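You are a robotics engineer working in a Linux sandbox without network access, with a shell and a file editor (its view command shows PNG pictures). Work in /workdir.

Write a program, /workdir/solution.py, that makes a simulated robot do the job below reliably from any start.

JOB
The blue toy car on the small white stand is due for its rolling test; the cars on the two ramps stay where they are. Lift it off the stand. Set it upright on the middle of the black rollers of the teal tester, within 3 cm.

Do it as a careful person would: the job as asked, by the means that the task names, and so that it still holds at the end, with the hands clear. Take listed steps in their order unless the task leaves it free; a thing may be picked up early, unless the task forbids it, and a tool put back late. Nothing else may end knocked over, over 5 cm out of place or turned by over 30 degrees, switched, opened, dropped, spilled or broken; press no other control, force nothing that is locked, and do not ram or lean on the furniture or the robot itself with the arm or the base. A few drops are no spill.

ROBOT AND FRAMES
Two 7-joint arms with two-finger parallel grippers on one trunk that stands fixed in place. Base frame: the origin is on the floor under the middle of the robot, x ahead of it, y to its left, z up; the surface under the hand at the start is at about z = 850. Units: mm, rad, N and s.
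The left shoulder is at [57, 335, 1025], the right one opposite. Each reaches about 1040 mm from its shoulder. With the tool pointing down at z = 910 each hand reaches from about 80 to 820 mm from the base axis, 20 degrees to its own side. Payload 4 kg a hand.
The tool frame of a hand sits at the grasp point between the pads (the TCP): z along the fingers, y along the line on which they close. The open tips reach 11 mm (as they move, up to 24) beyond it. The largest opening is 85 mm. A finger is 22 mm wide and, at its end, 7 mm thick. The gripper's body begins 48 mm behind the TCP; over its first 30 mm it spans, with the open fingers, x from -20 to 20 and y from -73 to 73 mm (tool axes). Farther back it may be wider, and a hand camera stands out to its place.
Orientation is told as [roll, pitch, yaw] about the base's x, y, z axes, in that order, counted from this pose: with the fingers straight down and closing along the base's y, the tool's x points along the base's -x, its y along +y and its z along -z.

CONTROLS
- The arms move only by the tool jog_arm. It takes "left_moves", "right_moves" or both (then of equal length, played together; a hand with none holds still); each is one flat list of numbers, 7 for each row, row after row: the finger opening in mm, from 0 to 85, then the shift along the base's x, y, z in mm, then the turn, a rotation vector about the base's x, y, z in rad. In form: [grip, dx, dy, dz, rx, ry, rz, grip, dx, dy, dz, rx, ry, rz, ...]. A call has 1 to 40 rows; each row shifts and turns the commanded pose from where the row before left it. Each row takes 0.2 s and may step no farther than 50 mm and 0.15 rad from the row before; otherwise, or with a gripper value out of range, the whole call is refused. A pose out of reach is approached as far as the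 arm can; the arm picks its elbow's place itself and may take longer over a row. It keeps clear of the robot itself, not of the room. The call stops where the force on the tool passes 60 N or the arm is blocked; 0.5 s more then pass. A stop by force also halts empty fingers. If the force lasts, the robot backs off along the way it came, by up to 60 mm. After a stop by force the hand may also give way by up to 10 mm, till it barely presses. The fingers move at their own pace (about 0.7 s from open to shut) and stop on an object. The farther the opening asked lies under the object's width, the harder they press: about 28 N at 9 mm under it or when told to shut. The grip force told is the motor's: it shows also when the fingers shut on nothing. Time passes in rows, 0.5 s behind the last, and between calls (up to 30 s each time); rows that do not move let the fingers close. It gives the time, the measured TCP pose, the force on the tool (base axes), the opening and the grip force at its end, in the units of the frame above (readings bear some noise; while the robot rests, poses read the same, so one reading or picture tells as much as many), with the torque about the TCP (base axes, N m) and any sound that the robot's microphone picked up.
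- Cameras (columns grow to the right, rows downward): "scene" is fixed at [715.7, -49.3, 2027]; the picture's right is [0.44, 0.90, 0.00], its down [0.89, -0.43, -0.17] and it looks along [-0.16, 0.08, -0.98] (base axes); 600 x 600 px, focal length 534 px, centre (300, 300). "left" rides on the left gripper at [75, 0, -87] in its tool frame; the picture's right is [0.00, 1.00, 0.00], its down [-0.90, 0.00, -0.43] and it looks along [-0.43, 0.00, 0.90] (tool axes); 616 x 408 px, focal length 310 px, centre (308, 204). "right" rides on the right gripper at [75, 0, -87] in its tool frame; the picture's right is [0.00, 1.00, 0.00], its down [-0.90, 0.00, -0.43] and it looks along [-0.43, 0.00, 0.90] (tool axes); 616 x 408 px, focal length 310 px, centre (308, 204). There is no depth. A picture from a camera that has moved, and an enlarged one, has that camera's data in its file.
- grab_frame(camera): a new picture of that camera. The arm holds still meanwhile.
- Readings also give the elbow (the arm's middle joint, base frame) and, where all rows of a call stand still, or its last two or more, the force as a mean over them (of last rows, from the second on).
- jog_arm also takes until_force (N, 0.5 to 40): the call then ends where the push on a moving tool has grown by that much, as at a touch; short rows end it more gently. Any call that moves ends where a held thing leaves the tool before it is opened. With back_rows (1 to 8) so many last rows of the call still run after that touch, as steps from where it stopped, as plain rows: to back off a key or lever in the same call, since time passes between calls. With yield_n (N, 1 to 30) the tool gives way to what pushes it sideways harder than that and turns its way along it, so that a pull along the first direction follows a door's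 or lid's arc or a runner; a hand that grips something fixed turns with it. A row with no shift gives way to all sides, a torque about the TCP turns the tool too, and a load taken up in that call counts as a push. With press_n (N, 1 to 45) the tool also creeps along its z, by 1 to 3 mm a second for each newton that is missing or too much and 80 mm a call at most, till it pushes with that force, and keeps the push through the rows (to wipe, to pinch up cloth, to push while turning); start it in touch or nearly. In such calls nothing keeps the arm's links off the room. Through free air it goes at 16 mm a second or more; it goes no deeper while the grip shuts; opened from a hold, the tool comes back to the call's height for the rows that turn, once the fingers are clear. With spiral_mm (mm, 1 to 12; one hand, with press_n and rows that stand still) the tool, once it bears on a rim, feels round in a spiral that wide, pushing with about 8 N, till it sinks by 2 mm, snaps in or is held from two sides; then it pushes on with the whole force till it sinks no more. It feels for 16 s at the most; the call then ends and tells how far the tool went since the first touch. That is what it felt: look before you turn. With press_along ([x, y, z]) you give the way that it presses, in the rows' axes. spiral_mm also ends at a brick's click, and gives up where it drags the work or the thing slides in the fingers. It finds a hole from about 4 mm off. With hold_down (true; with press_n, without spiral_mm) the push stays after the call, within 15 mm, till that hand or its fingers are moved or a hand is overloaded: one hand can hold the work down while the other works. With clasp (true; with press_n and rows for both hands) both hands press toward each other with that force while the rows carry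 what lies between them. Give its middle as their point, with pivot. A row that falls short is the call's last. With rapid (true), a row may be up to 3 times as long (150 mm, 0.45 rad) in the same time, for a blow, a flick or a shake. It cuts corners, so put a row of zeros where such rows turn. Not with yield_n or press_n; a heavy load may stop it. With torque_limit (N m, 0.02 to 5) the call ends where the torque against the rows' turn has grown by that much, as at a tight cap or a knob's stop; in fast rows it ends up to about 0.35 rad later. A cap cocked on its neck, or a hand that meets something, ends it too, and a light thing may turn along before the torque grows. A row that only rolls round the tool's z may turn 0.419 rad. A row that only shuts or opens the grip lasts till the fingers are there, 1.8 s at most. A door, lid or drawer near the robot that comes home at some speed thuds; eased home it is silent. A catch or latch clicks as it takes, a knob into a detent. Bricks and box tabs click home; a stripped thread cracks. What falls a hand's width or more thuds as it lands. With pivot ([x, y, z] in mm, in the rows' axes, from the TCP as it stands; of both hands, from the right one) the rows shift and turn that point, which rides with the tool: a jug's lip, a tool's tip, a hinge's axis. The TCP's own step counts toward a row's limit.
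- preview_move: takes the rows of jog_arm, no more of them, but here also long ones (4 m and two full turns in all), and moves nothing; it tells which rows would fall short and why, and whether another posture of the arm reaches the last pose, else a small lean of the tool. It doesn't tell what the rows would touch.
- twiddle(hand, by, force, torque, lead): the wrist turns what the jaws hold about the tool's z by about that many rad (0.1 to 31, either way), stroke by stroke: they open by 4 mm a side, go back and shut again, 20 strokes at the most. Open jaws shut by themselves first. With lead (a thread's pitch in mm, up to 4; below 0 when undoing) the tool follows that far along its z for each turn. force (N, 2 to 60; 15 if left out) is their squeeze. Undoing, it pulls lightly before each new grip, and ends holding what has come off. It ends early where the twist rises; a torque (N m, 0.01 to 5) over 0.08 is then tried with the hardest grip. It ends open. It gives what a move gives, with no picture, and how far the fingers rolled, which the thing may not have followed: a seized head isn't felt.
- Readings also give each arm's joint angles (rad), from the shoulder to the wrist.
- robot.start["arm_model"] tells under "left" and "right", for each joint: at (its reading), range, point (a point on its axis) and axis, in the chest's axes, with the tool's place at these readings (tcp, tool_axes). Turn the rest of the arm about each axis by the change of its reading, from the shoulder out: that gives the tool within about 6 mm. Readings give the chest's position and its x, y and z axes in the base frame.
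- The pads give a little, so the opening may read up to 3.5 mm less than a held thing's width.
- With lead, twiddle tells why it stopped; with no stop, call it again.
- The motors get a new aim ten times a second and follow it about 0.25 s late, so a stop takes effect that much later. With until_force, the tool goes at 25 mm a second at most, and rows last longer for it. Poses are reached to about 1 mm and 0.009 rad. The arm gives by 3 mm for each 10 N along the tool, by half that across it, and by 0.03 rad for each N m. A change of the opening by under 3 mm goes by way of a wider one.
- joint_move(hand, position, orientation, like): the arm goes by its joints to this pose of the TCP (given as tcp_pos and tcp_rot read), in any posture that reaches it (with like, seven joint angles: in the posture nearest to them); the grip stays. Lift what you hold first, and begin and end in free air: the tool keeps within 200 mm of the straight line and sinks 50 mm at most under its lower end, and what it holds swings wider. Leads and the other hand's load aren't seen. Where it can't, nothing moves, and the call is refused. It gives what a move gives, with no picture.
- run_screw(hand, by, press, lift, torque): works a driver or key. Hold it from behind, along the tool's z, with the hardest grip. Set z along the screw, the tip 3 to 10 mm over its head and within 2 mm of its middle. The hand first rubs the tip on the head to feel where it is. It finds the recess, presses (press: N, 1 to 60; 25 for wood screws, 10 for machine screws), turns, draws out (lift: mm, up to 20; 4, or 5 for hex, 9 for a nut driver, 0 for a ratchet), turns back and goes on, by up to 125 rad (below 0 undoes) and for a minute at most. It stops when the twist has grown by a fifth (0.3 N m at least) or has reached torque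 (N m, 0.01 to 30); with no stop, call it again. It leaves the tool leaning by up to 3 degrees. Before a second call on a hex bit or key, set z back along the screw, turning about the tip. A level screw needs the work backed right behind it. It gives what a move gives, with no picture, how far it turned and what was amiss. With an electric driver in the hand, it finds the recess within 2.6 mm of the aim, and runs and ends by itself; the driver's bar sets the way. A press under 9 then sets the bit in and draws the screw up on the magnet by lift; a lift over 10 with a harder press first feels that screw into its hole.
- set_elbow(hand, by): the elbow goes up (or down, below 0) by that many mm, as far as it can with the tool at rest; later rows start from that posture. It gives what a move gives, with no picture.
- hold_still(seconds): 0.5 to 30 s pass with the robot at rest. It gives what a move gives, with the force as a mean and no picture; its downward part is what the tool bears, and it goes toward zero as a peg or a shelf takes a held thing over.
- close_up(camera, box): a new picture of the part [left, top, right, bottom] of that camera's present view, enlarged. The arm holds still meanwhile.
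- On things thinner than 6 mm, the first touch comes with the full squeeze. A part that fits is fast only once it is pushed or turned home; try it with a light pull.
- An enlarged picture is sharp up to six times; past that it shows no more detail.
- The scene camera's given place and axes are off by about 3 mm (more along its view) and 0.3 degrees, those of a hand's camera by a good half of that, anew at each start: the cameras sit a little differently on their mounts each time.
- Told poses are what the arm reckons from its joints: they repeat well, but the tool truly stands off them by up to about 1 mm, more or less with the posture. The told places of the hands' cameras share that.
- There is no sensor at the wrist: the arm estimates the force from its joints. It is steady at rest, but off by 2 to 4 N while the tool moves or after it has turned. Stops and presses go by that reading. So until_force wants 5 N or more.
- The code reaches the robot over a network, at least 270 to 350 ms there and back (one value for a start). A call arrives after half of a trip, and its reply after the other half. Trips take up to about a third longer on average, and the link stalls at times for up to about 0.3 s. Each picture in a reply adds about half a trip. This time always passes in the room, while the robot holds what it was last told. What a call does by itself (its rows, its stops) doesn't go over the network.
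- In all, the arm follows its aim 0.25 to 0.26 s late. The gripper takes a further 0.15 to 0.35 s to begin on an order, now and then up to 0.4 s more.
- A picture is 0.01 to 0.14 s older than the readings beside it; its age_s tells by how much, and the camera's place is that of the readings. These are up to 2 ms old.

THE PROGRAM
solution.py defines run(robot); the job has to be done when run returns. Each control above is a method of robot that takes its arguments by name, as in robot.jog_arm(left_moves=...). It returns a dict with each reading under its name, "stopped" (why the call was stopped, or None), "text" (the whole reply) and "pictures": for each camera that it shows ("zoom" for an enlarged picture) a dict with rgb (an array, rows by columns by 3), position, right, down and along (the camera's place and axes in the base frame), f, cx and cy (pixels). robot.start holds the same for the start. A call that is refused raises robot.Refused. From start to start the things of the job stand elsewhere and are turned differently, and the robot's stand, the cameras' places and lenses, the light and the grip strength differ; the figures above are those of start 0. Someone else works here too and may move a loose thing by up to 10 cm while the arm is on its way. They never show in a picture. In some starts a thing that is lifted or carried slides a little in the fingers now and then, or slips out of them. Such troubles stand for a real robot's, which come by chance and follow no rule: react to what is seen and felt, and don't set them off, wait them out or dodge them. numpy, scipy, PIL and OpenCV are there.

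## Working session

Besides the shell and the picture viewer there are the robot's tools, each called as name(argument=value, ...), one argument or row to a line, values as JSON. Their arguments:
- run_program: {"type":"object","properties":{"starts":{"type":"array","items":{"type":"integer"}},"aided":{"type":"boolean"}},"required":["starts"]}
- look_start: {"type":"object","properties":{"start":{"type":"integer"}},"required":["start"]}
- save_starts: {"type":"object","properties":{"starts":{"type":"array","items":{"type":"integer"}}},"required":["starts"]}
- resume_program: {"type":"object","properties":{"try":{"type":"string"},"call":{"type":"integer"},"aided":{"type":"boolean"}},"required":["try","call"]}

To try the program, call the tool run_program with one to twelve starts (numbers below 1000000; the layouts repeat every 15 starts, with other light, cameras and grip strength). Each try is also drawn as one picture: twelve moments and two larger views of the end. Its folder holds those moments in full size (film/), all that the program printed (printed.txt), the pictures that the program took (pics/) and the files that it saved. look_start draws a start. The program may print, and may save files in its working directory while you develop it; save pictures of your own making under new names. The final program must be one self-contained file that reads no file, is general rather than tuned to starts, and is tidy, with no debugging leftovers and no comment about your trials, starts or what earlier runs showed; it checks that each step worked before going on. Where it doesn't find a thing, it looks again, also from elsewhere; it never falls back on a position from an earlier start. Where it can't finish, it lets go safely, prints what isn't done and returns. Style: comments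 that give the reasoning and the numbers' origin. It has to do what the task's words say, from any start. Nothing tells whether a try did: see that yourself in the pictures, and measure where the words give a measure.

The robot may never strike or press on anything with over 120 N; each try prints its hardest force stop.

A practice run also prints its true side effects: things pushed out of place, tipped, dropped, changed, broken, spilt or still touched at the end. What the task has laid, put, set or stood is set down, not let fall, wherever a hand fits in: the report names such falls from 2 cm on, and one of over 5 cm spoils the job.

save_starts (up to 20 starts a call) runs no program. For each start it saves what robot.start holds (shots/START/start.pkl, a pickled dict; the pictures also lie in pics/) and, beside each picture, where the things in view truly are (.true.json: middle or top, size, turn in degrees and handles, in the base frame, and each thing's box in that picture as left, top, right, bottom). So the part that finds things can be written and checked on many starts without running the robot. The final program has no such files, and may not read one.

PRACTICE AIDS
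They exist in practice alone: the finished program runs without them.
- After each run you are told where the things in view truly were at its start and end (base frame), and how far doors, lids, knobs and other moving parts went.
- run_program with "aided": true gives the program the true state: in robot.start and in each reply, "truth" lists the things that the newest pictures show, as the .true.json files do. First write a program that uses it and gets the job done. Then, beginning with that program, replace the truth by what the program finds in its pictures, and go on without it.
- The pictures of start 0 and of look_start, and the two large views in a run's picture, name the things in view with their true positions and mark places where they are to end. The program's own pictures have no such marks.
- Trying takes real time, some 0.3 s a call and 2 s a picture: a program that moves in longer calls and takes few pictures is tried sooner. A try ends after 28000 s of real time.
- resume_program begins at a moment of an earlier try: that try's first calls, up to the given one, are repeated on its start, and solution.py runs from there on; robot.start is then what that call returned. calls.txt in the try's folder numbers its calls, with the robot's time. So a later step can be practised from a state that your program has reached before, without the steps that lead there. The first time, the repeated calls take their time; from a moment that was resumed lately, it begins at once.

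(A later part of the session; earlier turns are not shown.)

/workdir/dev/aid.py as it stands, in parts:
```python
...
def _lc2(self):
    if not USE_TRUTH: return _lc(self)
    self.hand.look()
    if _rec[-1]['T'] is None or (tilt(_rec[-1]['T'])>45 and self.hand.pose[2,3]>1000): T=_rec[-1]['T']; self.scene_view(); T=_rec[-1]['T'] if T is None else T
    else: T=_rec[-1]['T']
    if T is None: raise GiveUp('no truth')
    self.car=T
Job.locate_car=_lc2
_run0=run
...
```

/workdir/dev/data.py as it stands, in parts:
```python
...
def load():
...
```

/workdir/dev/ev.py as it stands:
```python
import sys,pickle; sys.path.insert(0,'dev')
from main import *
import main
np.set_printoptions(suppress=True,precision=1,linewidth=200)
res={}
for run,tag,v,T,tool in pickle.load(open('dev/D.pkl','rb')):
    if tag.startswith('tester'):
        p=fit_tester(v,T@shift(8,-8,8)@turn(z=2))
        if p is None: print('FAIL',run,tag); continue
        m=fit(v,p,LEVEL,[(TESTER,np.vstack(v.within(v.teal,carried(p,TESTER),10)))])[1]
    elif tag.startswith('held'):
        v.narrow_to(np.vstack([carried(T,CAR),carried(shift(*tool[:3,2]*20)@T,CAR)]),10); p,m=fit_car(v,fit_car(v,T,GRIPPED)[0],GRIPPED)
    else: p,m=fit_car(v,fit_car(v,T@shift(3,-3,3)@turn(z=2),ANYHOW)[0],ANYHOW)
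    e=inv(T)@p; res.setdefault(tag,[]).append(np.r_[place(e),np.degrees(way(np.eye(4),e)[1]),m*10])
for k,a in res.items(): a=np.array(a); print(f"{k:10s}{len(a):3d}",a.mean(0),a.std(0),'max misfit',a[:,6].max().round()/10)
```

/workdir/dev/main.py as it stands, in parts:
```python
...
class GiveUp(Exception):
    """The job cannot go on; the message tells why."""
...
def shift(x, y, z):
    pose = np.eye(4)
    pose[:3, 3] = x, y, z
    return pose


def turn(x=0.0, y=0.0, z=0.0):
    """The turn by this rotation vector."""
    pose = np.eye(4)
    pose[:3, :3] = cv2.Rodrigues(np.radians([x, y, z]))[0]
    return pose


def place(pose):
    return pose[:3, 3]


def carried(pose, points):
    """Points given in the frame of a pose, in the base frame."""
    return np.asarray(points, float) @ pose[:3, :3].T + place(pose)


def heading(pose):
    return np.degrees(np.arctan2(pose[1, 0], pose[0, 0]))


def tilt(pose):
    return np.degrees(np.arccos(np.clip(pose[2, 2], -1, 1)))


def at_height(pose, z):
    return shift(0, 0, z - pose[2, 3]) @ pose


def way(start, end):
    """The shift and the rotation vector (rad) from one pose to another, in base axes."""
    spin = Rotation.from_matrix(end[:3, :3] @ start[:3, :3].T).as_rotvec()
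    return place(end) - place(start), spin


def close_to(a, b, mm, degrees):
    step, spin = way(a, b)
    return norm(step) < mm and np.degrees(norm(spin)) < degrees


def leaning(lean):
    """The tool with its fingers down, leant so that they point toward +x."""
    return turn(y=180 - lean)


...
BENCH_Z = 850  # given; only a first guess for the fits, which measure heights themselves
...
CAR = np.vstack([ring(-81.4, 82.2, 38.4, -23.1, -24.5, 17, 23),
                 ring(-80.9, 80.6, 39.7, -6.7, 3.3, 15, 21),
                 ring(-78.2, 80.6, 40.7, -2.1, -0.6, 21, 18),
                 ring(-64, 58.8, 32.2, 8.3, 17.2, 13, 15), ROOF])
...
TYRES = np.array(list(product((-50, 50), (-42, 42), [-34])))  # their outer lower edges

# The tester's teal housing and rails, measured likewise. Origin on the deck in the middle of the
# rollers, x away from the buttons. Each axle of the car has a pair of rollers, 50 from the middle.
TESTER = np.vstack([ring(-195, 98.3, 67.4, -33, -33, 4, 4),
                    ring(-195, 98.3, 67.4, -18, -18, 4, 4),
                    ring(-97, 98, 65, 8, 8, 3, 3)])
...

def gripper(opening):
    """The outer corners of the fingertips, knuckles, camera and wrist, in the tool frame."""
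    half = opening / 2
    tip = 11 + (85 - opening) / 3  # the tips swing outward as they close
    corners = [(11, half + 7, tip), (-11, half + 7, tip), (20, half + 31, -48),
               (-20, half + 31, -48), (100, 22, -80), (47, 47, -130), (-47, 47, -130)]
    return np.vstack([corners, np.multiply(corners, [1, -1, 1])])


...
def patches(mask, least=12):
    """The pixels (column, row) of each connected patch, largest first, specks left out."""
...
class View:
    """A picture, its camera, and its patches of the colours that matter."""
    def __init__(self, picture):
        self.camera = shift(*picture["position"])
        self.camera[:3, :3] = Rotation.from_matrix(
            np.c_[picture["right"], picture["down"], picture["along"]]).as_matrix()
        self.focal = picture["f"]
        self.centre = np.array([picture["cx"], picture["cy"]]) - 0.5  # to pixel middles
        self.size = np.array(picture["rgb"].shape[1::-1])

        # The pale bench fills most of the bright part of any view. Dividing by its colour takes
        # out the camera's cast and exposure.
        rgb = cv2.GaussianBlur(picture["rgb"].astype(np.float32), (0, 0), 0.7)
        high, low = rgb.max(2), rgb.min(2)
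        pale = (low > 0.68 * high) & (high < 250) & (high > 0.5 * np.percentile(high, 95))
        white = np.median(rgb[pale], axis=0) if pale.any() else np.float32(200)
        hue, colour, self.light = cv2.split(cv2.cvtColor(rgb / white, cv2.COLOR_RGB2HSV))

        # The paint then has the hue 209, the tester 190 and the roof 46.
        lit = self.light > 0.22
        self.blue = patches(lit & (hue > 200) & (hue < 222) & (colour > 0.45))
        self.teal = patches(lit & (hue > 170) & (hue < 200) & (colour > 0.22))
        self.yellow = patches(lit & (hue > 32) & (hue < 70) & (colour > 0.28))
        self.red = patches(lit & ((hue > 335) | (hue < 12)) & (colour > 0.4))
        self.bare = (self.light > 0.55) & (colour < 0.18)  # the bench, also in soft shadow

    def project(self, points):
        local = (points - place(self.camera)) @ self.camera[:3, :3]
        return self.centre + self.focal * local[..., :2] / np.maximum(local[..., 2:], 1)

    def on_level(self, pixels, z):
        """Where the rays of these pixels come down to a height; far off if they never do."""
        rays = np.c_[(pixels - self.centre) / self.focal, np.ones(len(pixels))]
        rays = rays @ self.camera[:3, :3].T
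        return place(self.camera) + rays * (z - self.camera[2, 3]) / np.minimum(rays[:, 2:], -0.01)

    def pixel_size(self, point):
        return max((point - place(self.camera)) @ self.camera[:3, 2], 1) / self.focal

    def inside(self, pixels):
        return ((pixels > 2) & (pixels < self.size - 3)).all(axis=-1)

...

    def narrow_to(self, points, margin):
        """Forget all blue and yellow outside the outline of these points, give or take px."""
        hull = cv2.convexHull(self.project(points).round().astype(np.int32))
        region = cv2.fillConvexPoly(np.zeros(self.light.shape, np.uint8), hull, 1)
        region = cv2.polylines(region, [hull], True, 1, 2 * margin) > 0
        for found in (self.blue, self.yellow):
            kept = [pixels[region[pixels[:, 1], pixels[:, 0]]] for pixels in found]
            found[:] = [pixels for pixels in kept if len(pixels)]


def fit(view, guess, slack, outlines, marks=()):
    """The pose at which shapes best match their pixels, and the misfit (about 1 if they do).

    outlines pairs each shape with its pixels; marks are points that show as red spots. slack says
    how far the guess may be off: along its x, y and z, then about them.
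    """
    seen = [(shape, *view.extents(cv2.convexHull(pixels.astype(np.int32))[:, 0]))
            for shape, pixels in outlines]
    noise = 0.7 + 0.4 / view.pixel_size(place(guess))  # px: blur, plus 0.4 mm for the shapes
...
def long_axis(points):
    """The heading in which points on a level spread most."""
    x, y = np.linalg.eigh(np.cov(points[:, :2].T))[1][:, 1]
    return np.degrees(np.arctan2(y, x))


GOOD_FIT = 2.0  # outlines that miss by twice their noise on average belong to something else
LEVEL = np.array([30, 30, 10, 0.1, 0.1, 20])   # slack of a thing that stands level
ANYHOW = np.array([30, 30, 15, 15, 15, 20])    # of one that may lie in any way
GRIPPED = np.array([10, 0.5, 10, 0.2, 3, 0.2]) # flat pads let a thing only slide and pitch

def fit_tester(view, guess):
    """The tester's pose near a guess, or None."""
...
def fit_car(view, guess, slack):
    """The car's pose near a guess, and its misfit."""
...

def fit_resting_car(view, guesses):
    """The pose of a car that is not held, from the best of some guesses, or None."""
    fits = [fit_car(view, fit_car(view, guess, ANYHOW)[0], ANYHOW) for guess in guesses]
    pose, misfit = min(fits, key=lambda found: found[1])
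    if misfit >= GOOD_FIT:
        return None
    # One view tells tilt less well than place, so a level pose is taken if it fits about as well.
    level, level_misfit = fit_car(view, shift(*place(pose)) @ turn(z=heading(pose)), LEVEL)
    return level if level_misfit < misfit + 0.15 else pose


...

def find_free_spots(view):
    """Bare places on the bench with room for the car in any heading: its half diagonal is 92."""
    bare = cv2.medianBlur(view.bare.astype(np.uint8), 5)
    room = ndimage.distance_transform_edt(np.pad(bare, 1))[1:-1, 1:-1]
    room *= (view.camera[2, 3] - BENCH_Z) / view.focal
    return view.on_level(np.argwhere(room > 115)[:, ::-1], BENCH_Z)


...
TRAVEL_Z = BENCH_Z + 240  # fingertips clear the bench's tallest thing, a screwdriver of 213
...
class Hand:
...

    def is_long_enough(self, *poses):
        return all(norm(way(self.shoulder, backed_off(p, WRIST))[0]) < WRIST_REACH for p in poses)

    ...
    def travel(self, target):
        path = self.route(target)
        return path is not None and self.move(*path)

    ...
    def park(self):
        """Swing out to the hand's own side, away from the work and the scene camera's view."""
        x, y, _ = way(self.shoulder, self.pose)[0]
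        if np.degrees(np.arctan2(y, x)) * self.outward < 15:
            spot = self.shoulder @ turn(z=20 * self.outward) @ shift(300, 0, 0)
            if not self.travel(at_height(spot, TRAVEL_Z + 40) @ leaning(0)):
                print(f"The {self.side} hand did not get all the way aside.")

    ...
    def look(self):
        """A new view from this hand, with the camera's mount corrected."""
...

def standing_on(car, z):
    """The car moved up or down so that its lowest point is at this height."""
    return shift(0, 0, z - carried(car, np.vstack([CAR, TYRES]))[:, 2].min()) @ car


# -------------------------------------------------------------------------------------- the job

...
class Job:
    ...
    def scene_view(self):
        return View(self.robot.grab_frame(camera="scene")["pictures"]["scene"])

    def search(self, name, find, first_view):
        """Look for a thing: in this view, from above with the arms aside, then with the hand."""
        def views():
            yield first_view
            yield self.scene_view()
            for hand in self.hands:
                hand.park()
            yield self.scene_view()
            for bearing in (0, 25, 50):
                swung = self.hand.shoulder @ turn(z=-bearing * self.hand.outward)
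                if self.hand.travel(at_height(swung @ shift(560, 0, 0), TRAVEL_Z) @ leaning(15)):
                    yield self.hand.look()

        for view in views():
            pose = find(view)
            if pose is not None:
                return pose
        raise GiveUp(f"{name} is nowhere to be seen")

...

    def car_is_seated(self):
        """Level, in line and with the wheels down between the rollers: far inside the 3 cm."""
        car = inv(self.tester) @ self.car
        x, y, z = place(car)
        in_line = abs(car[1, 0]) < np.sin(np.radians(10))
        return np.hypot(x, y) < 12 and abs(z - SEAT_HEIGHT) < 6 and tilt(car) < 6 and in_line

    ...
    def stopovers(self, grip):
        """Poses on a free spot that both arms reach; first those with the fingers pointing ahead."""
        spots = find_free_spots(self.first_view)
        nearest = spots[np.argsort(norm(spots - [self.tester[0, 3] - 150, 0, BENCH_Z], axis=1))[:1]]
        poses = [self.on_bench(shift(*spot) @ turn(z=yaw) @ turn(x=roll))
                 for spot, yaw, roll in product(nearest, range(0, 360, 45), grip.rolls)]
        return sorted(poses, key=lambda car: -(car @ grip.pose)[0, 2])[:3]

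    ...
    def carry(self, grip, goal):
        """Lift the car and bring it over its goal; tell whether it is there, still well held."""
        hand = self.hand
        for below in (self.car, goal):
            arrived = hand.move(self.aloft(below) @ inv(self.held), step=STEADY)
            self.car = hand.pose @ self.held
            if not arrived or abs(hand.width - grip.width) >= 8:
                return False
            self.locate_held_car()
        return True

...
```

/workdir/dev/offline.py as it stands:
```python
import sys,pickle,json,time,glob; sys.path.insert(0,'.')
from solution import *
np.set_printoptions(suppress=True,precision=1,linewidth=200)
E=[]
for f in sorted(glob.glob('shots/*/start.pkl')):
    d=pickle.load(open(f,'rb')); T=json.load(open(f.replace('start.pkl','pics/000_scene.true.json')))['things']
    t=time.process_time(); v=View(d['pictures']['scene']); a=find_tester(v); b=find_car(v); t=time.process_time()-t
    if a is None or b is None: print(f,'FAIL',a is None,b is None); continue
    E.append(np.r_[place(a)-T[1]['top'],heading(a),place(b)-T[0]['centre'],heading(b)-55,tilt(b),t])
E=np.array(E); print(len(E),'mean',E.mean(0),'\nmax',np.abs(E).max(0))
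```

View /tmp/m.png

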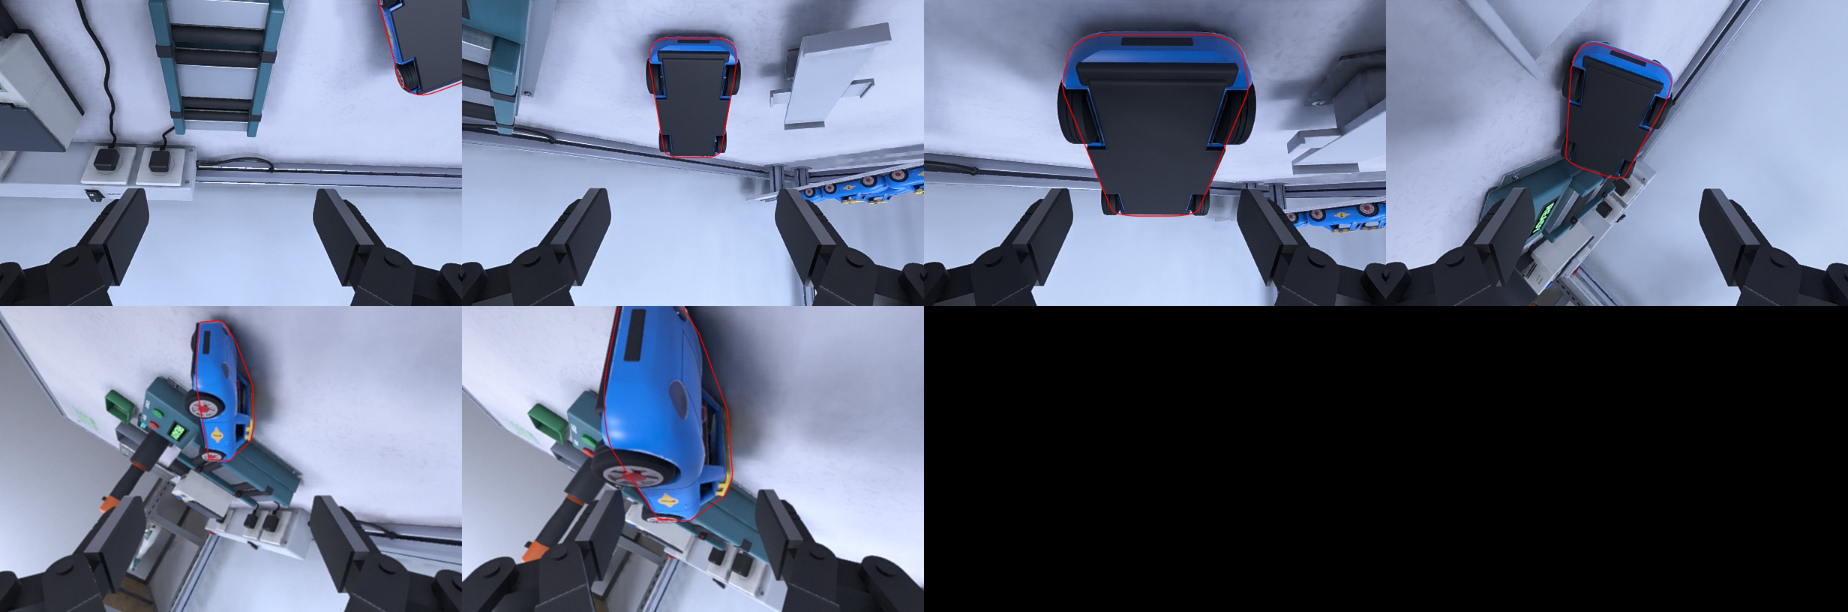

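```bash
cd /workdir && python3 - <<'EOF'
s=open('dev/main.py').read()
def rep(a,b):
    global s
    assert s.count(a)==1,a
    s=s.replace(a,b)
def between(a,b,new):
    global s
    i=s.index(a); j=s.index(b,i); s=s[:i]+new+s[j:]
between('TYRES = ','\n# The tester\'s teal','''TYRES = np.array([(x + 16 * np.cos(a), y, -18 + 16 * np.sin(a)) for x, y, a
                  in product((-49.3, 50.7), (-41.5, 41.5), np.radians(np.arange(0, 360, 22.5)))])
WHOLE_CAR = np.vstack([CAR, TYRES])

# Points on the floor, the doors, the bonnet and boot, and the roof: their colour and facing.
FACES = [("black", (0, 0, -1), list(product((-60, -20, 20, 60), (-22, 22), [-26]))),
         ("blue", (0, 1, 0), list(product((-24, 24), [41], (-16, -2)))),
         ("blue", (0, -1, 0), list(product((-24, 24), [-41], (-16, -2)))),
         ("blue", (0, 0, 1), list(product((-60, -45, 68), (-15, 15), [9]))),
         ("yellow", (0, 0, 1), list(product((3, 33), (-18, 18), [29])))]

# The ways in which a fallen car comes to rest: on the tyres' flanks, on a shoulder and the roof's
# edge, or on the roof and the bonnet.
FALLEN = [turn(x=roll) for roll in (90, -90, 116, -116)] + [turn(y=-22) @ turn(x=180)]
''')
between('def standing_on(','# -------------------------------------------------------------------------------------- the job','')
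rep('''def gripper(opening):''','''def standing_on(car, z):
    """The car moved up or down so that its lowest point is at this height."""
    return shift(0, 0, z - carried(car, WHOLE_CAR)[:, 2].min()) @ car


def gripper(opening):''')
between('        lit = self.light > 0.22','    def project(','''        lit = self.light > 0.22
        self.masks = {"blue": lit & (hue > 200) & (hue < 222) & (colour > 0.45),
                      "yellow": lit & (hue > 32) & (hue < 70) & (colour > 0.28),
                      "black": (self.light < 0.38) & (colour < 0.3)}
        self.blue, self.yellow = patches(self.masks["blue"]), patches(self.masks["yellow"])
        self.teal = patches(lit & (hue > 170) & (hue < 200) & (colour > 0.22))
        self.red = patches(lit & ((hue > 335) | (hue < 12)) & (colour > 0.4))
        self.bare = (self.light > 0.5) & (colour < 0.2)  # the bench, also in soft shadow

''')
between('    def narrow_to(','def fit(view','''    def clipped(self, found, points, margin):
        """The parts of patches that lie in the outline of these points, give or take mm."""
        hull = cv2.convexHull(self.project(points).round().astype(np.int32))
        rim = int(2 * margin / self.pixel_size(points.mean(0))) + 1
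        region = cv2.fillConvexPoly(np.zeros(self.light.shape, np.uint8), hull, 1)
        region = cv2.polylines(region, [hull], True, 1, rim) > 0
        kept = [pixels[region[pixels[:, 1], pixels[:, 0]]] for pixels in found]
        return [pixels for pixels in kept if len(pixels)]


''')
rep('''ANYHOW = np.array([30, 30, 15, 15, 15, 20])    # of one that may lie in any way
GRIPPED = np.array([10, 0.5, 10, 0.2, 3, 0.2]) # flat pads''','''ON_BENCH = np.array([30, 30, 1, 1, 1, 20])      # of one that lies on the bench in a known way
ANYHOW = np.array([30, 30, 15, 15, 15, 20])     # of one that may be propped up
GRIPPED = np.array([10, 0.5, 10, 0.2, 3, 0.2])  # flat pads''')
rep('0.1, 0.1, 20])   # slack','0.1, 0.1, 20])    # slack')
between('def fit_resting_car(','def find_free_spots','''def wrong_colours(view, car):
    """The share of the car's faces toward the camera that do not show their colour."""
    eye, wrong = place(inv(car) @ view.camera), []
    for colour, facing, points in FACES:
        for point, pixel in zip(points, view.project(carried(car, points)).round().astype(int)):
            if (eye - point) @ facing > 0.2 * norm(eye - point) and view.inside(pixel):
                wrong.append(not view.masks[colour][pixel[1], pixel[0]])
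    return np.mean(wrong) if wrong else 1.0


def fit_standing_car(view, guesses):
    """The pose of a car that stands more or less upright, from the best of some guesses, or None."""
    fits = [fit_car(view, fit_car(view, guess, ANYHOW)[0], ANYHOW) for guess in guesses]
    pose, misfit = min(fits, key=lambda found: found[1])
    if misfit >= GOOD_FIT or tilt(pose) > STANDING or wrong_colours(view, pose) > 0.4:
        return None
    # One view tells tilt less well than place, so a level pose is taken if it fits about as well.
    level, level_misfit = fit_car(view, shift(*place(pose)) @ turn(z=heading(pose)), LEVEL)
    return level if level_misfit < misfit + 0.15 else pose


def fit_fallen_car(view, guess):
    """The pose of a car that lies on the bench along a guess, on its side or roof, or None."""
    # The black floor and tyres now make up much of the outline. Other dark things may adjoin
    # them, so only what lies ever closer around the car counts.
    found, fits = patches(sum(view.masks.values()) > 0), []
    for attitude, flip in product(FALLEN, (0, 180)):
        lying = standing_on(turn(z=flip) @ attitude, 0)
        shape = carried(lying, WHOLE_CAR)
        spot = shift(*place(guess)[:2], BENCH_Z) @ turn(z=heading(guess))
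        for margin in (25, 10, 5):
            parts = view.clipped(found, carried(spot, shape), margin)
            if not parts:
                break
            spot, misfit = fit(view, spot, ON_BENCH, [(shape, max(parts, key=len))])
        else:
            # The outline is much the same in several attitudes; the colours tell them apart.
            fits.append((spot @ lying, misfit + 4 * wrong_colours(view, spot @ lying)))
    pose, misfit = min(fits, key=lambda found: found[1], default=(None, np.inf))
    return pose if misfit < GOOD_FIT else None


def find_car(view, near=None):
    """The pose of the car that stands alone, or None: those on the ramps stand in close rows.

    Without near, the whole car has to stand in view. With near, a pose at which it was last seen,
    it may lie in any way within 300 of that, as it will after being moved by 10 cm or a fall.
    """
    z = BENCH_Z + 50
    blue = [view.on_level(patch, z) for patch in view.blue]
    areas = [len(points) * view.pixel_size(points.mean(0)) ** 2 for points in blue]
    cars = [points.mean(0) for points, area in zip(blue, areas) if area > 1200]  # a tenth of one
    for patch, points, area in zip(view.blue, blue, areas):
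        distances = [norm(other - points.mean(0)) for other in cars]
        if area < 200 or any(170 < distance < 260 for distance in distances):
            continue
        if not (view.inside(patch).all() if near is None else norm(points.mean(0) - place(near)) < 300):
            continue
        # Of a fallen car only the bumpers may show blue; no two parts are over a car's length apart.
        points = np.vstack([p for p in blue if norm(p.mean(0) - points.mean(0)) < 170])
        along = turn(z=long_axis(points))
        local = carried(inv(along), points)
        guess = along @ shift(*(local.min(0) + local.max(0)) / 2)
        pose = fit_standing_car(view, [guess, guess @ turn(z=180)])
        if pose is None and near is not None:
            pose = fit_fallen_car(view, guess)
        if pose is not None:
            return pose
    return None


''')
rep("GOOD_FIT = 2.0  #","STANDING = 60   # tilted by more than this, the car's paint no longer shows its outline\nGOOD_FIT = 2.0  #")
between('    def search(','    def car_is_seated','''    def search(self, name, find, *views_at_hand):
        """Look for a thing from above, then so with the arms aside, then with the hand."""
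        def views():
            yield from views_at_hand
            yield self.scene_view()
            for hand in self.hands:
                hand.park()
            yield self.scene_view()
            for bearing in (0, 25, 50):
                swung = self.hand.shoulder @ turn(z=-bearing * self.hand.outward)
                if self.hand.travel(at_height(swung @ shift(560, 0, 0), TRAVEL_Z) @ leaning(15)):
                    yield self.hand.look()

        for view in views():
            pose = find(view)
            if pose is not None:
                return pose
        raise GiveUp(f"{name} is nowhere to be seen")

    def look_closer(self, point, bearing, find):
        """What the hand finds round a point, which it sees above its fingers; or None."""
        for back, lean in ((105, 15), (130, 22), (160, 30)):
            tool = shift(*point) @ turn(z=bearing) @ shift(-back, 0, 0) @ leaning(lean)
            if self.hand.travel(at_height(tool, TRAVEL_Z)):
                pose = find(self.hand.look())
                if pose is not None:
                    return pose
        return None

    def measure_tester(self):
        """The rails leave the car 8 a side, less than the scene camera may be off: look closer."""
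        rough = self.tester
        middle = carried(rough, TESTER.mean(0) * [1, 1, 0] - [16, 0, 0])
        along = (heading(rough) + 90) % 180 - 90
        self.tester = self.look_closer(middle, along, lambda view: fit_tester(view, rough))
        if self.tester is None:
            raise GiveUp("the hand's camera does not see the tester's rollers free")

    def locate_car(self):
        """Find the car anew; it may have been moved or have fallen since the last look."""
        view, last = self.hand.look(), self.car
        pose = fit_standing_car(view, [last]) if tilt(last) < STANDING else fit_fallen_car(view, last)
        if pose is None:
            rough = self.search("the car", lambda other: find_car(other, last))
            pose = self.look_closer(place(rough), self.hand.bearing(rough),
                                    lambda other: find_car(other, rough))
            pose = rough if pose is None else pose
        self.car = pose

    def locate_held_car(self):
        """See how the car hangs in the fingers."""
        view = self.hand.look()
        self.car = self.hand.pose @ self.held
        # The cars on the ramps show right behind this one, which slides out along the fingers.
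        # What is left of them beside its cabin doubles the misfit.
        slid = self.hand.pose @ shift(0, 0, 20) @ self.held
        room = np.vstack([carried(self.car, CAR), carried(slid, CAR)])
        view.blue, view.yellow = (view.clipped(found, room, 4) for found in (view.blue, view.yellow))
        pose, misfit = fit_car(view, fit_car(view, self.car, GRIPPED)[0], GRIPPED)
        if misfit < 2 * GOOD_FIT:
            self.car, self.held = pose, inv(self.hand.pose) @ pose

''')
rep("middle = carried(rough, TESTER.mean(0) * [1, 1, 0] - [16, 0, 0])","middle = carried(rough, (TESTER.min(0) + TESTER.max(0)) / 2)")
rep('''        x, y, _ = way(self.shoulder, self.pose)[0]
        if np.degrees(np.arctan2(y, x)) * self.outward < 15:''','''        if self.bearing(self.pose) * self.outward < 15:''')
rep('''    def is_long_enough(''','''    def bearing(self, pose):
        """The heading from the shoulder to a pose."""
        x, y, _ = place(pose) - place(self.shoulder)
        return np.degrees(np.arctan2(y, x))

    def is_long_enough(''')
rep('''            self.locate_held_car()
        return True''','''            if 0 in grip.rolls:  # a fallen car needs no exact place; touch will do for it
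                self.locate_held_car()
        return True''')
rep("range(0, 360, 45), grip.rolls)]","range(0, 360, 30), grip.rolls)]")
rep("[0, 2])[:3]","[0, 2])[:2 * len(grip.rolls)]")
open('dev/main.py','w').write(s)
a=open('dev/aid.py').read()
a=a.replace("    self.car=T\n","""    moved=not close_to(self.car,T,20,15); self.car=T
    if moved and tilt(T)>45: self.look_closer(place(T),self.hand.bearing(T),lambda v:T)
""")
open('dev/aid.py','w').write(a)
e=open('dev/ev.py').read()
e=e.replace("v.narrow_to(np.vstack([carried(T,CAR),carried(shift(*tool[:3,2]*20)@T,CAR)]),10);","v.blue,v.yellow=(v.clipped(f,np.vstack([carried(T,CAR),carried(shift(*tool[:3,2]*20)@T,CAR)]),4) for f in(v.blue,v.yellow));")
open('dev/ev.py','w').write(e)
EOF
cat > dev/evf.py <<'EOF'
import sys,pickle,glob,time; sys.path.insert(0,'dev')
from main import *
np.set_printoptions(suppress=True,precision=1,linewidth=200)
def err(T,p): return 'FAIL' if p is None else f"{place(inv(T)@p)} {np.degrees(norm(way(T,p)[1])):.0f}deg"
for f in sys.argv[1:]:
    for i,r in enumerate(pickle.load(open(f'runs/{f}/rec.pkl','rb'))):
        T=r['T']
        if T is None or r['opening']==0 or tilt(T)<10: continue
        v=View(r['pic']); v.camera=r['camera']; seen=v.inside(v.project(carried(T,WHOLE_CAR))).mean()
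        if seen<.6: continue
        t=time.process_time(); g=shift(3,-3,0)@T
        kind='scene' if r['tool'] is None else 'look' if abs(r['tool'][2,3]-1090)<4 else f"d{norm(place(r['tool'])-place(T)):.0f}"
        p=find_car(v,shift(40,-80,60)@T) if kind in('scene','look') else fit_fallen_car(v,g) if tilt(T)>60 else fit_standing_car(v,[g])
        print(f,i,kind,f"t{tilt(T):.0f} seen{seen:.1f} wc{wrong_colours(v,T):.2f}",err(T,p),f"{time.process_time()-t:.1f}s")
EOF
python3 dev/evf.py 013_start36; cat dev/main.py dev/aid.py dev/stage.py dev/trace.py > solution.py; sed -i 's/^FRACS=.*/FRACS=[[.6,.2,.64,.12],[.62,.17,.58,.66],[.66,.22,.6,.15],[.58,.14,.62,.2]]/' solution.py dev/stage.py; python3 dev/offline.py | cut -c1-120 | tail -20
```

```text
013_start36 1 scene t158 seen1.0 wc0.88 FAIL 2.4s
013_start36 2 d188 t158 seen1.0 wc0.00 [-1.  -0.2  2.1] 2deg 1.2s
013_start36 3 scene t158 seen1.0 wc1.00 FAIL 2.2s
013_start36 4 d68 t158 seen1.0 wc0.00 [-1.2 -0.2  1.8] 2deg 1.0s
013_start36 7 d153 t116 seen1.0 wc0.00 FAIL 1.0s
013_start36 8 d183 t116 seen1.0 wc0.00 FAIL 0.9s
013_start36 9 scene t116 seen1.0 wc0.08 [ 1.4 -0.6  3.4] 2deg 0.7s
013_start36 10 d65 t116 seen0.9 wc0.00 FAIL 1.5s
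20 mean [ 0.5 -2.1 -2.3 -0.1 -1.  -1.1 -3.4 -0.2  0.1  0.3] 
max [ 9.3  8.7 11.8  0.7  9.6  7.7 16.3  0.8  2.3  0.3]
```

run_program(
  starts=[40,41,42,43],
  aided=true,
)

```text
start 40: the program ran to its end; ended at 123 s after 72 calls; force stops 0; side effects: car tipped; car was dropped, not set down; picture: runs/014_start40/film.png
truly, at the start (base frame, mm): toy car middle [637.0, 92.0, 915.0], turned -35.0 degrees; tester rollers top [835.0, -215.0, 899.0], turned -90.0 degrees; car roof middle [647.0, 106.0, 941.0], turned -35.0 degrees; roof screw middle [651.0, 112.0, 942.0], turned -35.0 degrees; front right wheel middle [579.0, 73.0, 897.0], turned to 0.0 degrees (shut 0.0, open 360.0); bonnet screw middle [618.0, 65.0, 923.0], turned -35.0 degrees; rear right wheel middle [636.0, 155.0, 897.0], turned to 0.0 degrees (shut 0.0, open 360.0); front left wheel middle [639.0, 31.0, 897.0], turned to 0.0 degrees (shut 0.0, open 360.0); rear left wheel middle [696.0, 113.0, 897.0], turned to 0.0 degrees (shut 0.0, open 360.0); start button middle [669.0, -185.0, 887.0], slid to -0.0 (shut 0.0, open 3.0)
truly, at the end (base frame, mm): toy car middle [752.0, -8.0, 888.0], turned 27.0 degrees; tester rollers top [835.0, -215.0, 899.0], turned -90.0 degrees; front left wheel middle [730.0, 36.0, 929.0], turned to 153.0 degrees (shut 0.0, open 360.0); rear left wheel middle [775.0, -53.0, 929.0], turned to -5.8 degrees (shut 0.0, open 360.0); bonnet screw middle [743.0, 25.0, 884.0], turned 27.0 degrees; car roof middle [645.0, -86.0, 853.0], turned -80.0 degrees; start button middle [669.0, -185.0, 887.0], slid to -0.0 (shut 0.0, open 3.0); front right wheel middle [701.0, 21.0, 863.0], turned to 562.7 degrees (shut 0.0, open 360.0);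 rear right wheel middle [746.0, -68.0, 863.0], turned to 14.2 degrees (shut 0.0, open 360.0); car roof middle [781.0, -12.0, 876.0], turned 27.0 degrees; roof screw middle [784.0, -18.0, 876.0], turned 27.0 degrees; first test roller middle [772.0, -215.0, 894.0], turned to -0.0 degrees (shut 0.0, open 360.0); stop button middle [669.0, -245.0, 887.0], slid to -0.0 (shut 0.0, open 3.0); second test roller middle [799.0, -215.0, 894.0], turned to 0.1 degrees (shut 0.0, open 360.0); front left wheel middle [423.0, 625.0, 878.0], turned to 0.1 degrees (shut 0.0, open 360.0); car roof middle [482.0, 661.0, 933.0], turned -90.0 degrees
truly, parts that move: front right wheel turns from 0 (shut) to 360 (open) degrees: 0 at the start, 0 to 567.6 on the way, 562.7 at the end; rear right wheel turns from 0 (shut) to 360 (open) degrees: 0 at the start, -3.4 to 14.2 on the way, 14.2 at the end; front left wheel turns from 0 (shut) to 360 (open) degrees: 0 at the start, 0 to 168.8 on the way, 152.8 at the end; rear left wheel turns from 0 (shut) to 360 (open) degrees: 0 at the start, -5.9 to 76.5 on the way, -5.8 at the end; start button slides from 0 (shut) to 3 (open) mm: -0 at the start, -0 to -0 on the way, -0 at the end; front left wheel turns from 0 (shut) to 360 (open) degrees: 0.1 at the start, 0.1 to 0.1 on the way, 0.1 at the end; rear left wheel turns from 0 (shut) to 360 (open) degrees: 0.1 at the start, 0.1 to 0.1 on the way, 0.1 at the end; front left wheel turns from 0 (shut) to 360 (open) degrees: 0.3 at the start, 0.3 to 0.3 on the way, 0.3 at the end
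0.58 [-103.3, 119.7, 2.0] h1.8 t25.9 -> seated
Not done: the car is not set on the rollers (neither hand finds a way to grip and move the car).

start 41: the program ran to its end; ended at 302 s after 199 calls; force stops 0; side effects: none; picture: runs/014_start41/film.png
truly, at the start (base frame, mm): toy car middle [587.0, 92.0, 915.0], turned -35.0 degrees; tester rollers top [785.0, -215.0, 899.0], turned -90.0 degrees; car roof middle [597.0, 106.0, 941.0], turned -35.0 degrees; roof screw middle [601.0, 112.0, 942.0], turned -35.0 degrees; bonnet screw middle [568.0, 65.0, 923.0], turned -35.0 degrees; front right wheel middle [529.0, 73.0, 897.0], turned to 0.0 degrees (shut 0.0, open 360.0); rear right wheel middle [586.0, 155.0, 897.0], turned to 0.0 degrees (shut 0.0, open 360.0); front left wheel middle [589.0, 31.0, 897.0], turned to 0.0 degrees (shut 0.0, open 360.0); rear left wheel middle [646.0, 113.0, 897.0], turned to 0.0 degrees (shut 0.0, open 360.0); direction switch middle [615.0, -365.0, 1039.0], slid to -5.0 (shut -5.0, open 5.0); car roof middle [560.0, -153.0, 853.0], turned -80.0 degrees; start button middle [619.0, -185.0, 887.0], slid to -0.0 (shut 0.0, open 3.0); spare screw middle [520.0, -326.0, 858.0], turned 10.0 degrees; stop button middle [619.0, -245.0, 887.0], slid to -0.0 (shut 0.0, open 3.0); cordless screwdriver middle [635.0, -365.0, 975.0], turned -90.0 degrees; spare screw middle [539.0, -325.0, 858.0], turned -70.0 degrees
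truly, at the end (base frame, mm): toy car middle [785.0, -216.0, 934.0], turned -90.0 degrees; tester rollers top [785.0, -215.0, 899.0], turned -90.0 degrees; car roof middle [802.0, -216.0, 961.0], turned -90.0 degrees; bonnet screw middle [752.0, -216.0, 942.0], turned -90.0 degrees; roof screw middle [809.0, -216.0, 961.0], turned -90.0 degrees; front right wheel middle [736.0, -179.0, 916.0], turned to 328.8 degrees (shut 0.0, open 360.0); front left wheel middle [736.0, -252.0, 916.0], turned to 383.0 degrees (shut 0.0, open 360.0); direction switch middle [615.0, -365.0, 1039.0], slid to -5.0 (shut -5.0, open 5.0); first test roller middle [722.0, -215.0, 894.0], turned to -0.2 degrees (shut 0.0, open 360.0); second test roller middle [749.0, -215.0, 894.0], turned to 0.0 degrees (shut 0.0, open 360.0); rear right wheel middle [836.0, -179.0, 916.0], turned to -326.5 degrees (shut 0.0, open 360.0); cordless screwdriver middle [635.0, -365.0, 975.0], turned -90.0 degrees; third test roller middle [822.0, -215.0, 894.0], turned to -0.1 degrees (shut 0.0, open 360.0); fourth test roller middle [849.0, -215.0, 894.0], turned to -0.0 degrees (shut 0.0, open 360.0); start button middle [619.0, -185.0, 887.0], slid to -0.0 (shut 0.0, open 3.0); stop button middle [619.0, -245.0, 887.0], slid to -0.0 (shut 0.0, open 3.0)
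truly, parts that move: front right wheel turns from 0 (shut) to 360 (open) degrees: 0 at the start, -29.7 to 328.8 on the way, 328.8 at the end; rear right wheel turns from 0 (shut) to 360 (open) degrees: 0 at the start, -337.7 to 0 on the way, -326.5 at the end; front left wheel turns from 0 (shut) to 360 (open) degrees: 0 at the start, -149.1 to 383 on the way, 383 at the end; rear left wheel turns from 0 (shut) to 360 (open) degrees: 0 at the start, -209.5 to 0 on the way, -176.6 at the end; direction switch slides from -5 (shut) to 5 (open) mm: -5 at the start, -5 to -5 on the way, -5 at the end; start button slides from 0 (shut) to 3 (open) mm: -0 at the start, -0 to -0 on the way, -0 at the end; stop button slides from 0 (shut) to 3 (open) mm: -0 at the start, -0 to -0 on the way, -0 at the end; first test roller turns from 0 (shut) to 360 (open) degrees: 0 at the start, -0.2 to 0 on the way, -0.2 at the end
0.66 [-44.7, 190.3, -10.4] h29.8 t116.1 -> [-145.4, 178.0, -13.5] h-69.7 t0.1 -> [-99.0, 181.7, -13.4] h0.0 t0.1 -> seated
0.22 [-142.2, 217.4, -13.5] h41.0 t0.2 -> seated
0.6 [-77.3, 114.6, -11.8] h0.7 t2.2 -> seated
0.15 [-141.3, 224.7, -13.5] h28.5 t0.2 -> seated

start 42: the program ran to its end; ended at 160 s after 98 calls; force stops 0; side effects: car tipped; car was dropped, not set down; picture: runs/014_start42/film.png
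truly, at the start (base frame, mm): toy car middle [587.0, 192.0, 915.0], turned -35.0 degrees; tester rollers top [785.0, -115.0, 899.0], turned -90.0 degrees; direction switch middle [615.0, -265.0, 1039.0], slid to -5.0 (shut -5.0, open 5.0); car roof middle [432.0, 761.0, 933.0], turned -90.0 degrees; roof screw middle [438.0, 761.0, 935.0], turned -90.0 degrees; bonnet screw middle [385.0, 762.0, 907.0], turned -90.0 degrees; front left wheel middle [373.0, 725.0, 878.0], turned to 0.1 degrees (shut 0.0, open 360.0); toy car middle [419.0, 761.0, 904.0], turned -90.0 degrees; rear left wheel middle [472.0, 724.0, 894.0], turned to 0.1 degrees (shut 0.0, open 360.0); cordless screwdriver middle [635.0, -265.0, 975.0], turned -90.0 degrees; spare screw middle [530.0, -238.0, 859.0], turned -55.0 degrees; spare screw middle [539.0, -225.0, 858.0], turned -70.0 degrees; parts tray middle [532.0, -250.0, 862.0], turned -92.0 degrees; spare screw middle [530.0, -256.0, 858.0], turned -130.0 degrees; front left wheel middle [535.0, 725.0, 905.0], turned to 0.3 degrees (shut 0.0, open 360.0); stop button middle [619.0, -145.0, 887.0], slid to -0.0 (shut 0.0, open 3.0)
truly, at the end (base frame, mm): toy car middle [732.0, 71.0, 888.0], turned 22.0 degrees; tester rollers top [785.0, -115.0, 899.0], turned -90.0 degrees; rear left wheel middle [751.0, 23.0, 929.0], turned to -282.0 degrees (shut 0.0, open 360.0); front left wheel middle [714.0, 116.0, 929.0], turned to -181.9 degrees (shut 0.0, open 360.0); car roof middle [612.0, 5.0, 853.0], turned -88.0 degrees; rear right wheel middle [721.0, 11.0, 863.0], turned to -212.1 degrees (shut 0.0, open 360.0); front right wheel middle [684.0, 104.0, 863.0], turned to -167.6 degrees (shut 0.0, open 360.0); first test roller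 middle [722.0, -115.0, 894.0], turned to -0.3 degrees (shut 0.0, open 360.0); car roof middle [761.0, 63.0, 876.0], turned 22.0 degrees; second test roller middle [749.0, -115.0, 894.0], turned to -0.2 degrees (shut 0.0, open 360.0); third test roller middle [822.0, -115.0, 894.0], turned to -0.0 degrees (shut 0.0, open 360.0); cordless screwdriver middle [635.0, -265.0, 975.0], turned -90.0 degrees; fourth test roller middle [849.0, -115.0, 894.0], turned to -0.4 degrees (shut 0.0, open 360.0); car roof middle [432.0, 761.0, 933.0], turned -90.0 degrees; roof screw middle [438.0, 761.0, 935.0], turned -90.0 degrees; bonnet screw middle [385.0, 762.0, 907.0], turned -90.0 degrees
truly, parts that move: direction switch slides from -5 (shut) to 5 (open) mm: -5 at the start, -5 to -5 on the way, -5 at the end; front left wheel turns from 0 (shut) to 360 (open) degrees: 0.1 at the start, 0.1 to 0.1 on the way, 0.1 at the end; rear left wheel turns from 0 (shut) to 360 (open) degrees: 0.1 at the start, -282 to 0.1 on the way, -282 at the end; front left wheel turns from 0 (shut) to 360 (open) degrees: 0.3 at the start, 0.3 to 0.3 on the way, 0.3 at the end; stop button slides from 0 (shut) to 3 (open) mm: -0 at the start, -0 to -0 on the way, -0 at the end; start button slides from 0 (shut) to 3 (open) mm: -0 at the start, -0 to -0 on the way, -0 at the end; first test roller turns from 0 (shut) to 360 (open) degrees: 0 at the start, -0.3 to 0 on the way, -0.3 at the end; second test roller turns from 0 (shut) to 360 (open) degrees: 0 at the start, -0.3 to 0 on the way, -0.2 at the end
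0.62 [-15.9, 37.6, 41.2] h1.0 t0.9 -> seated
0.17 [-106.9, 254.7, -12.5] h37.3 t0.2 -> seated
Not done: the car is not set on the rollers (neither hand finds a way to grip and move the car).

start 43: the program ran to its end; ended at 257 s after 154 calls; force stops 1, the hardest at 60 N; side effects: none; picture: runs/014_start43/film.png
truly, at the start (base frame, mm): toy car middle [587.0, 142.0, 915.0], turned -35.0 degrees; tester rollers top [785.0, -165.0, 899.0], turned -90.0 degrees; car roof middle [597.0, 156.0, 941.0], turned -35.0 degrees; roof screw middle [601.0, 162.0, 942.0], turned -35.0 degrees; bonnet screw middle [568.0, 115.0, 923.0], turned -35.0 degrees; front right wheel middle [529.0, 123.0, 897.0], turned to 0.0 degrees (shut 0.0, open 360.0); rear right wheel middle [586.0, 205.0, 897.0], turned to 0.0 degrees (shut 0.0, open 360.0); front left wheel middle [589.0, 81.0, 897.0], turned to 0.0 degrees (shut 0.0, open 360.0); rear left wheel middle [646.0, 163.0, 897.0], turned to 0.0 degrees (shut 0.0, open 360.0); direction switch middle [615.0, -315.0, 1039.0], slid to -5.0 (shut -5.0, open 5.0); cordless screwdriver middle [635.0, -315.0, 975.0], turned -90.0 degrees; spare screw middle [530.0, -288.0, 859.0], turned -55.0 degrees; spare screw middle [539.0, -275.0, 858.0], turned -70.0 degrees; parts tray middle [532.0, -300.0, 862.0], turned -92.0 degrees; spare screw middle [530.0, -306.0, 858.0], turned -130.0 degrees; stop button middle [619.0, -195.0, 887.0], slid to -0.0 (shut 0.0, open 3.0)
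truly, at the end (base frame, mm): toy car middle [785.0, -165.0, 934.0], turned -90.0 degrees; bonnet screw middle [752.0, -165.0, 942.0], turned -90.0 degrees; car roof middle [802.0, -165.0, 961.0], turned -90.0 degrees; roof screw middle [809.0, -165.0, 961.0], turned -90.0 degrees; front right wheel middle [736.0, -128.0, 916.0], turned to -428.5 degrees (shut 0.0, open 360.0); front left wheel middle [736.0, -202.0, 916.0], turned to -391.9 degrees (shut 0.0, open 360.0); direction switch middle [615.0, -315.0, 1039.0], slid to -5.0 (shut -5.0, open 5.0); first test roller middle [722.0, -165.0, 894.0], turned to -0.1 degrees (shut 0.0, open 360.0); second test roller middle [749.0, -165.0, 894.0], turned to -2.2 degrees (shut 0.0, open 360.0); cordless screwdriver middle [635.0, -315.0, 975.0], turned -90.0 degrees; start button middle [619.0, -135.0, 887.0], slid to -0.0 (shut 0.0, open 3.0); stop button middle [619.0, -195.0, 887.0], slid to -0.0 (shut 0.0, open 3.0); rear right wheel middle [836.0, -128.0, 916.0], turned to -1024.4 degrees (shut 0.0, open 360.0); third test roller middle [822.0, -165.0, 894.0], turned to -115.1 degrees (shut 0.0, open 360.0); fourth test roller middle [849.0, -165.0, 894.0], turned to -139.3 degrees (shut 0.0, open 360.0); car roof middle [665.0, -32.0, 853.0], turned -86.0 degrees
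truly, parts that move: front right wheel turns from 0 (shut) to 360 (open) degrees: 0 at the start, -698.6 to 0 on the way, -428.5 at the end; rear right wheel turns from 0 (shut) to 360 (open) degrees: 0 at the start, -1033.7 to 0 on the way, -1024.4 at the end; front left wheel turns from 0 (shut) to 360 (open) degrees: 0 at the start, -489.8 to 0.3 on the way, -391.9 at the end; rear left wheel turns from 0 (shut) to 360 (open) degrees: 0 at the start, -1216.3 to 0.3 on the way, -1182.9 at the end; direction switch slides from -5 (shut) to 5 (open) mm: -5 at the start, -5 to -5 on the way, -5 at the end; stop button slides from 0 (shut) to 3 (open) mm: -0 at the start, -0 to -0 on the way, -0 at the end; start button slides from 0 (shut) to 3 (open) mm: -0 at the start, -0 to -0 on the way, -0 at the end; first test roller turns from 0 (shut) to 360 (open) degrees: 0 at the start, -0.1 to 0 on the way, -0.1 at the end
0.6 [5.4, 153.6, -13.0] h9.3 t0.1 -> seated
0.2 [-47.4, 287.3, -13.0] h32.3 t0.1 -> seated
0.64 [33.0, 47.4, 40.5] h67.7 t4.7 -> seated
0.12 [-34.9, 194.1, -9.9] h17.5 t116.3 -> [-84.7, 266.6, -13.0] h68.5 t0.3 -> seated
```

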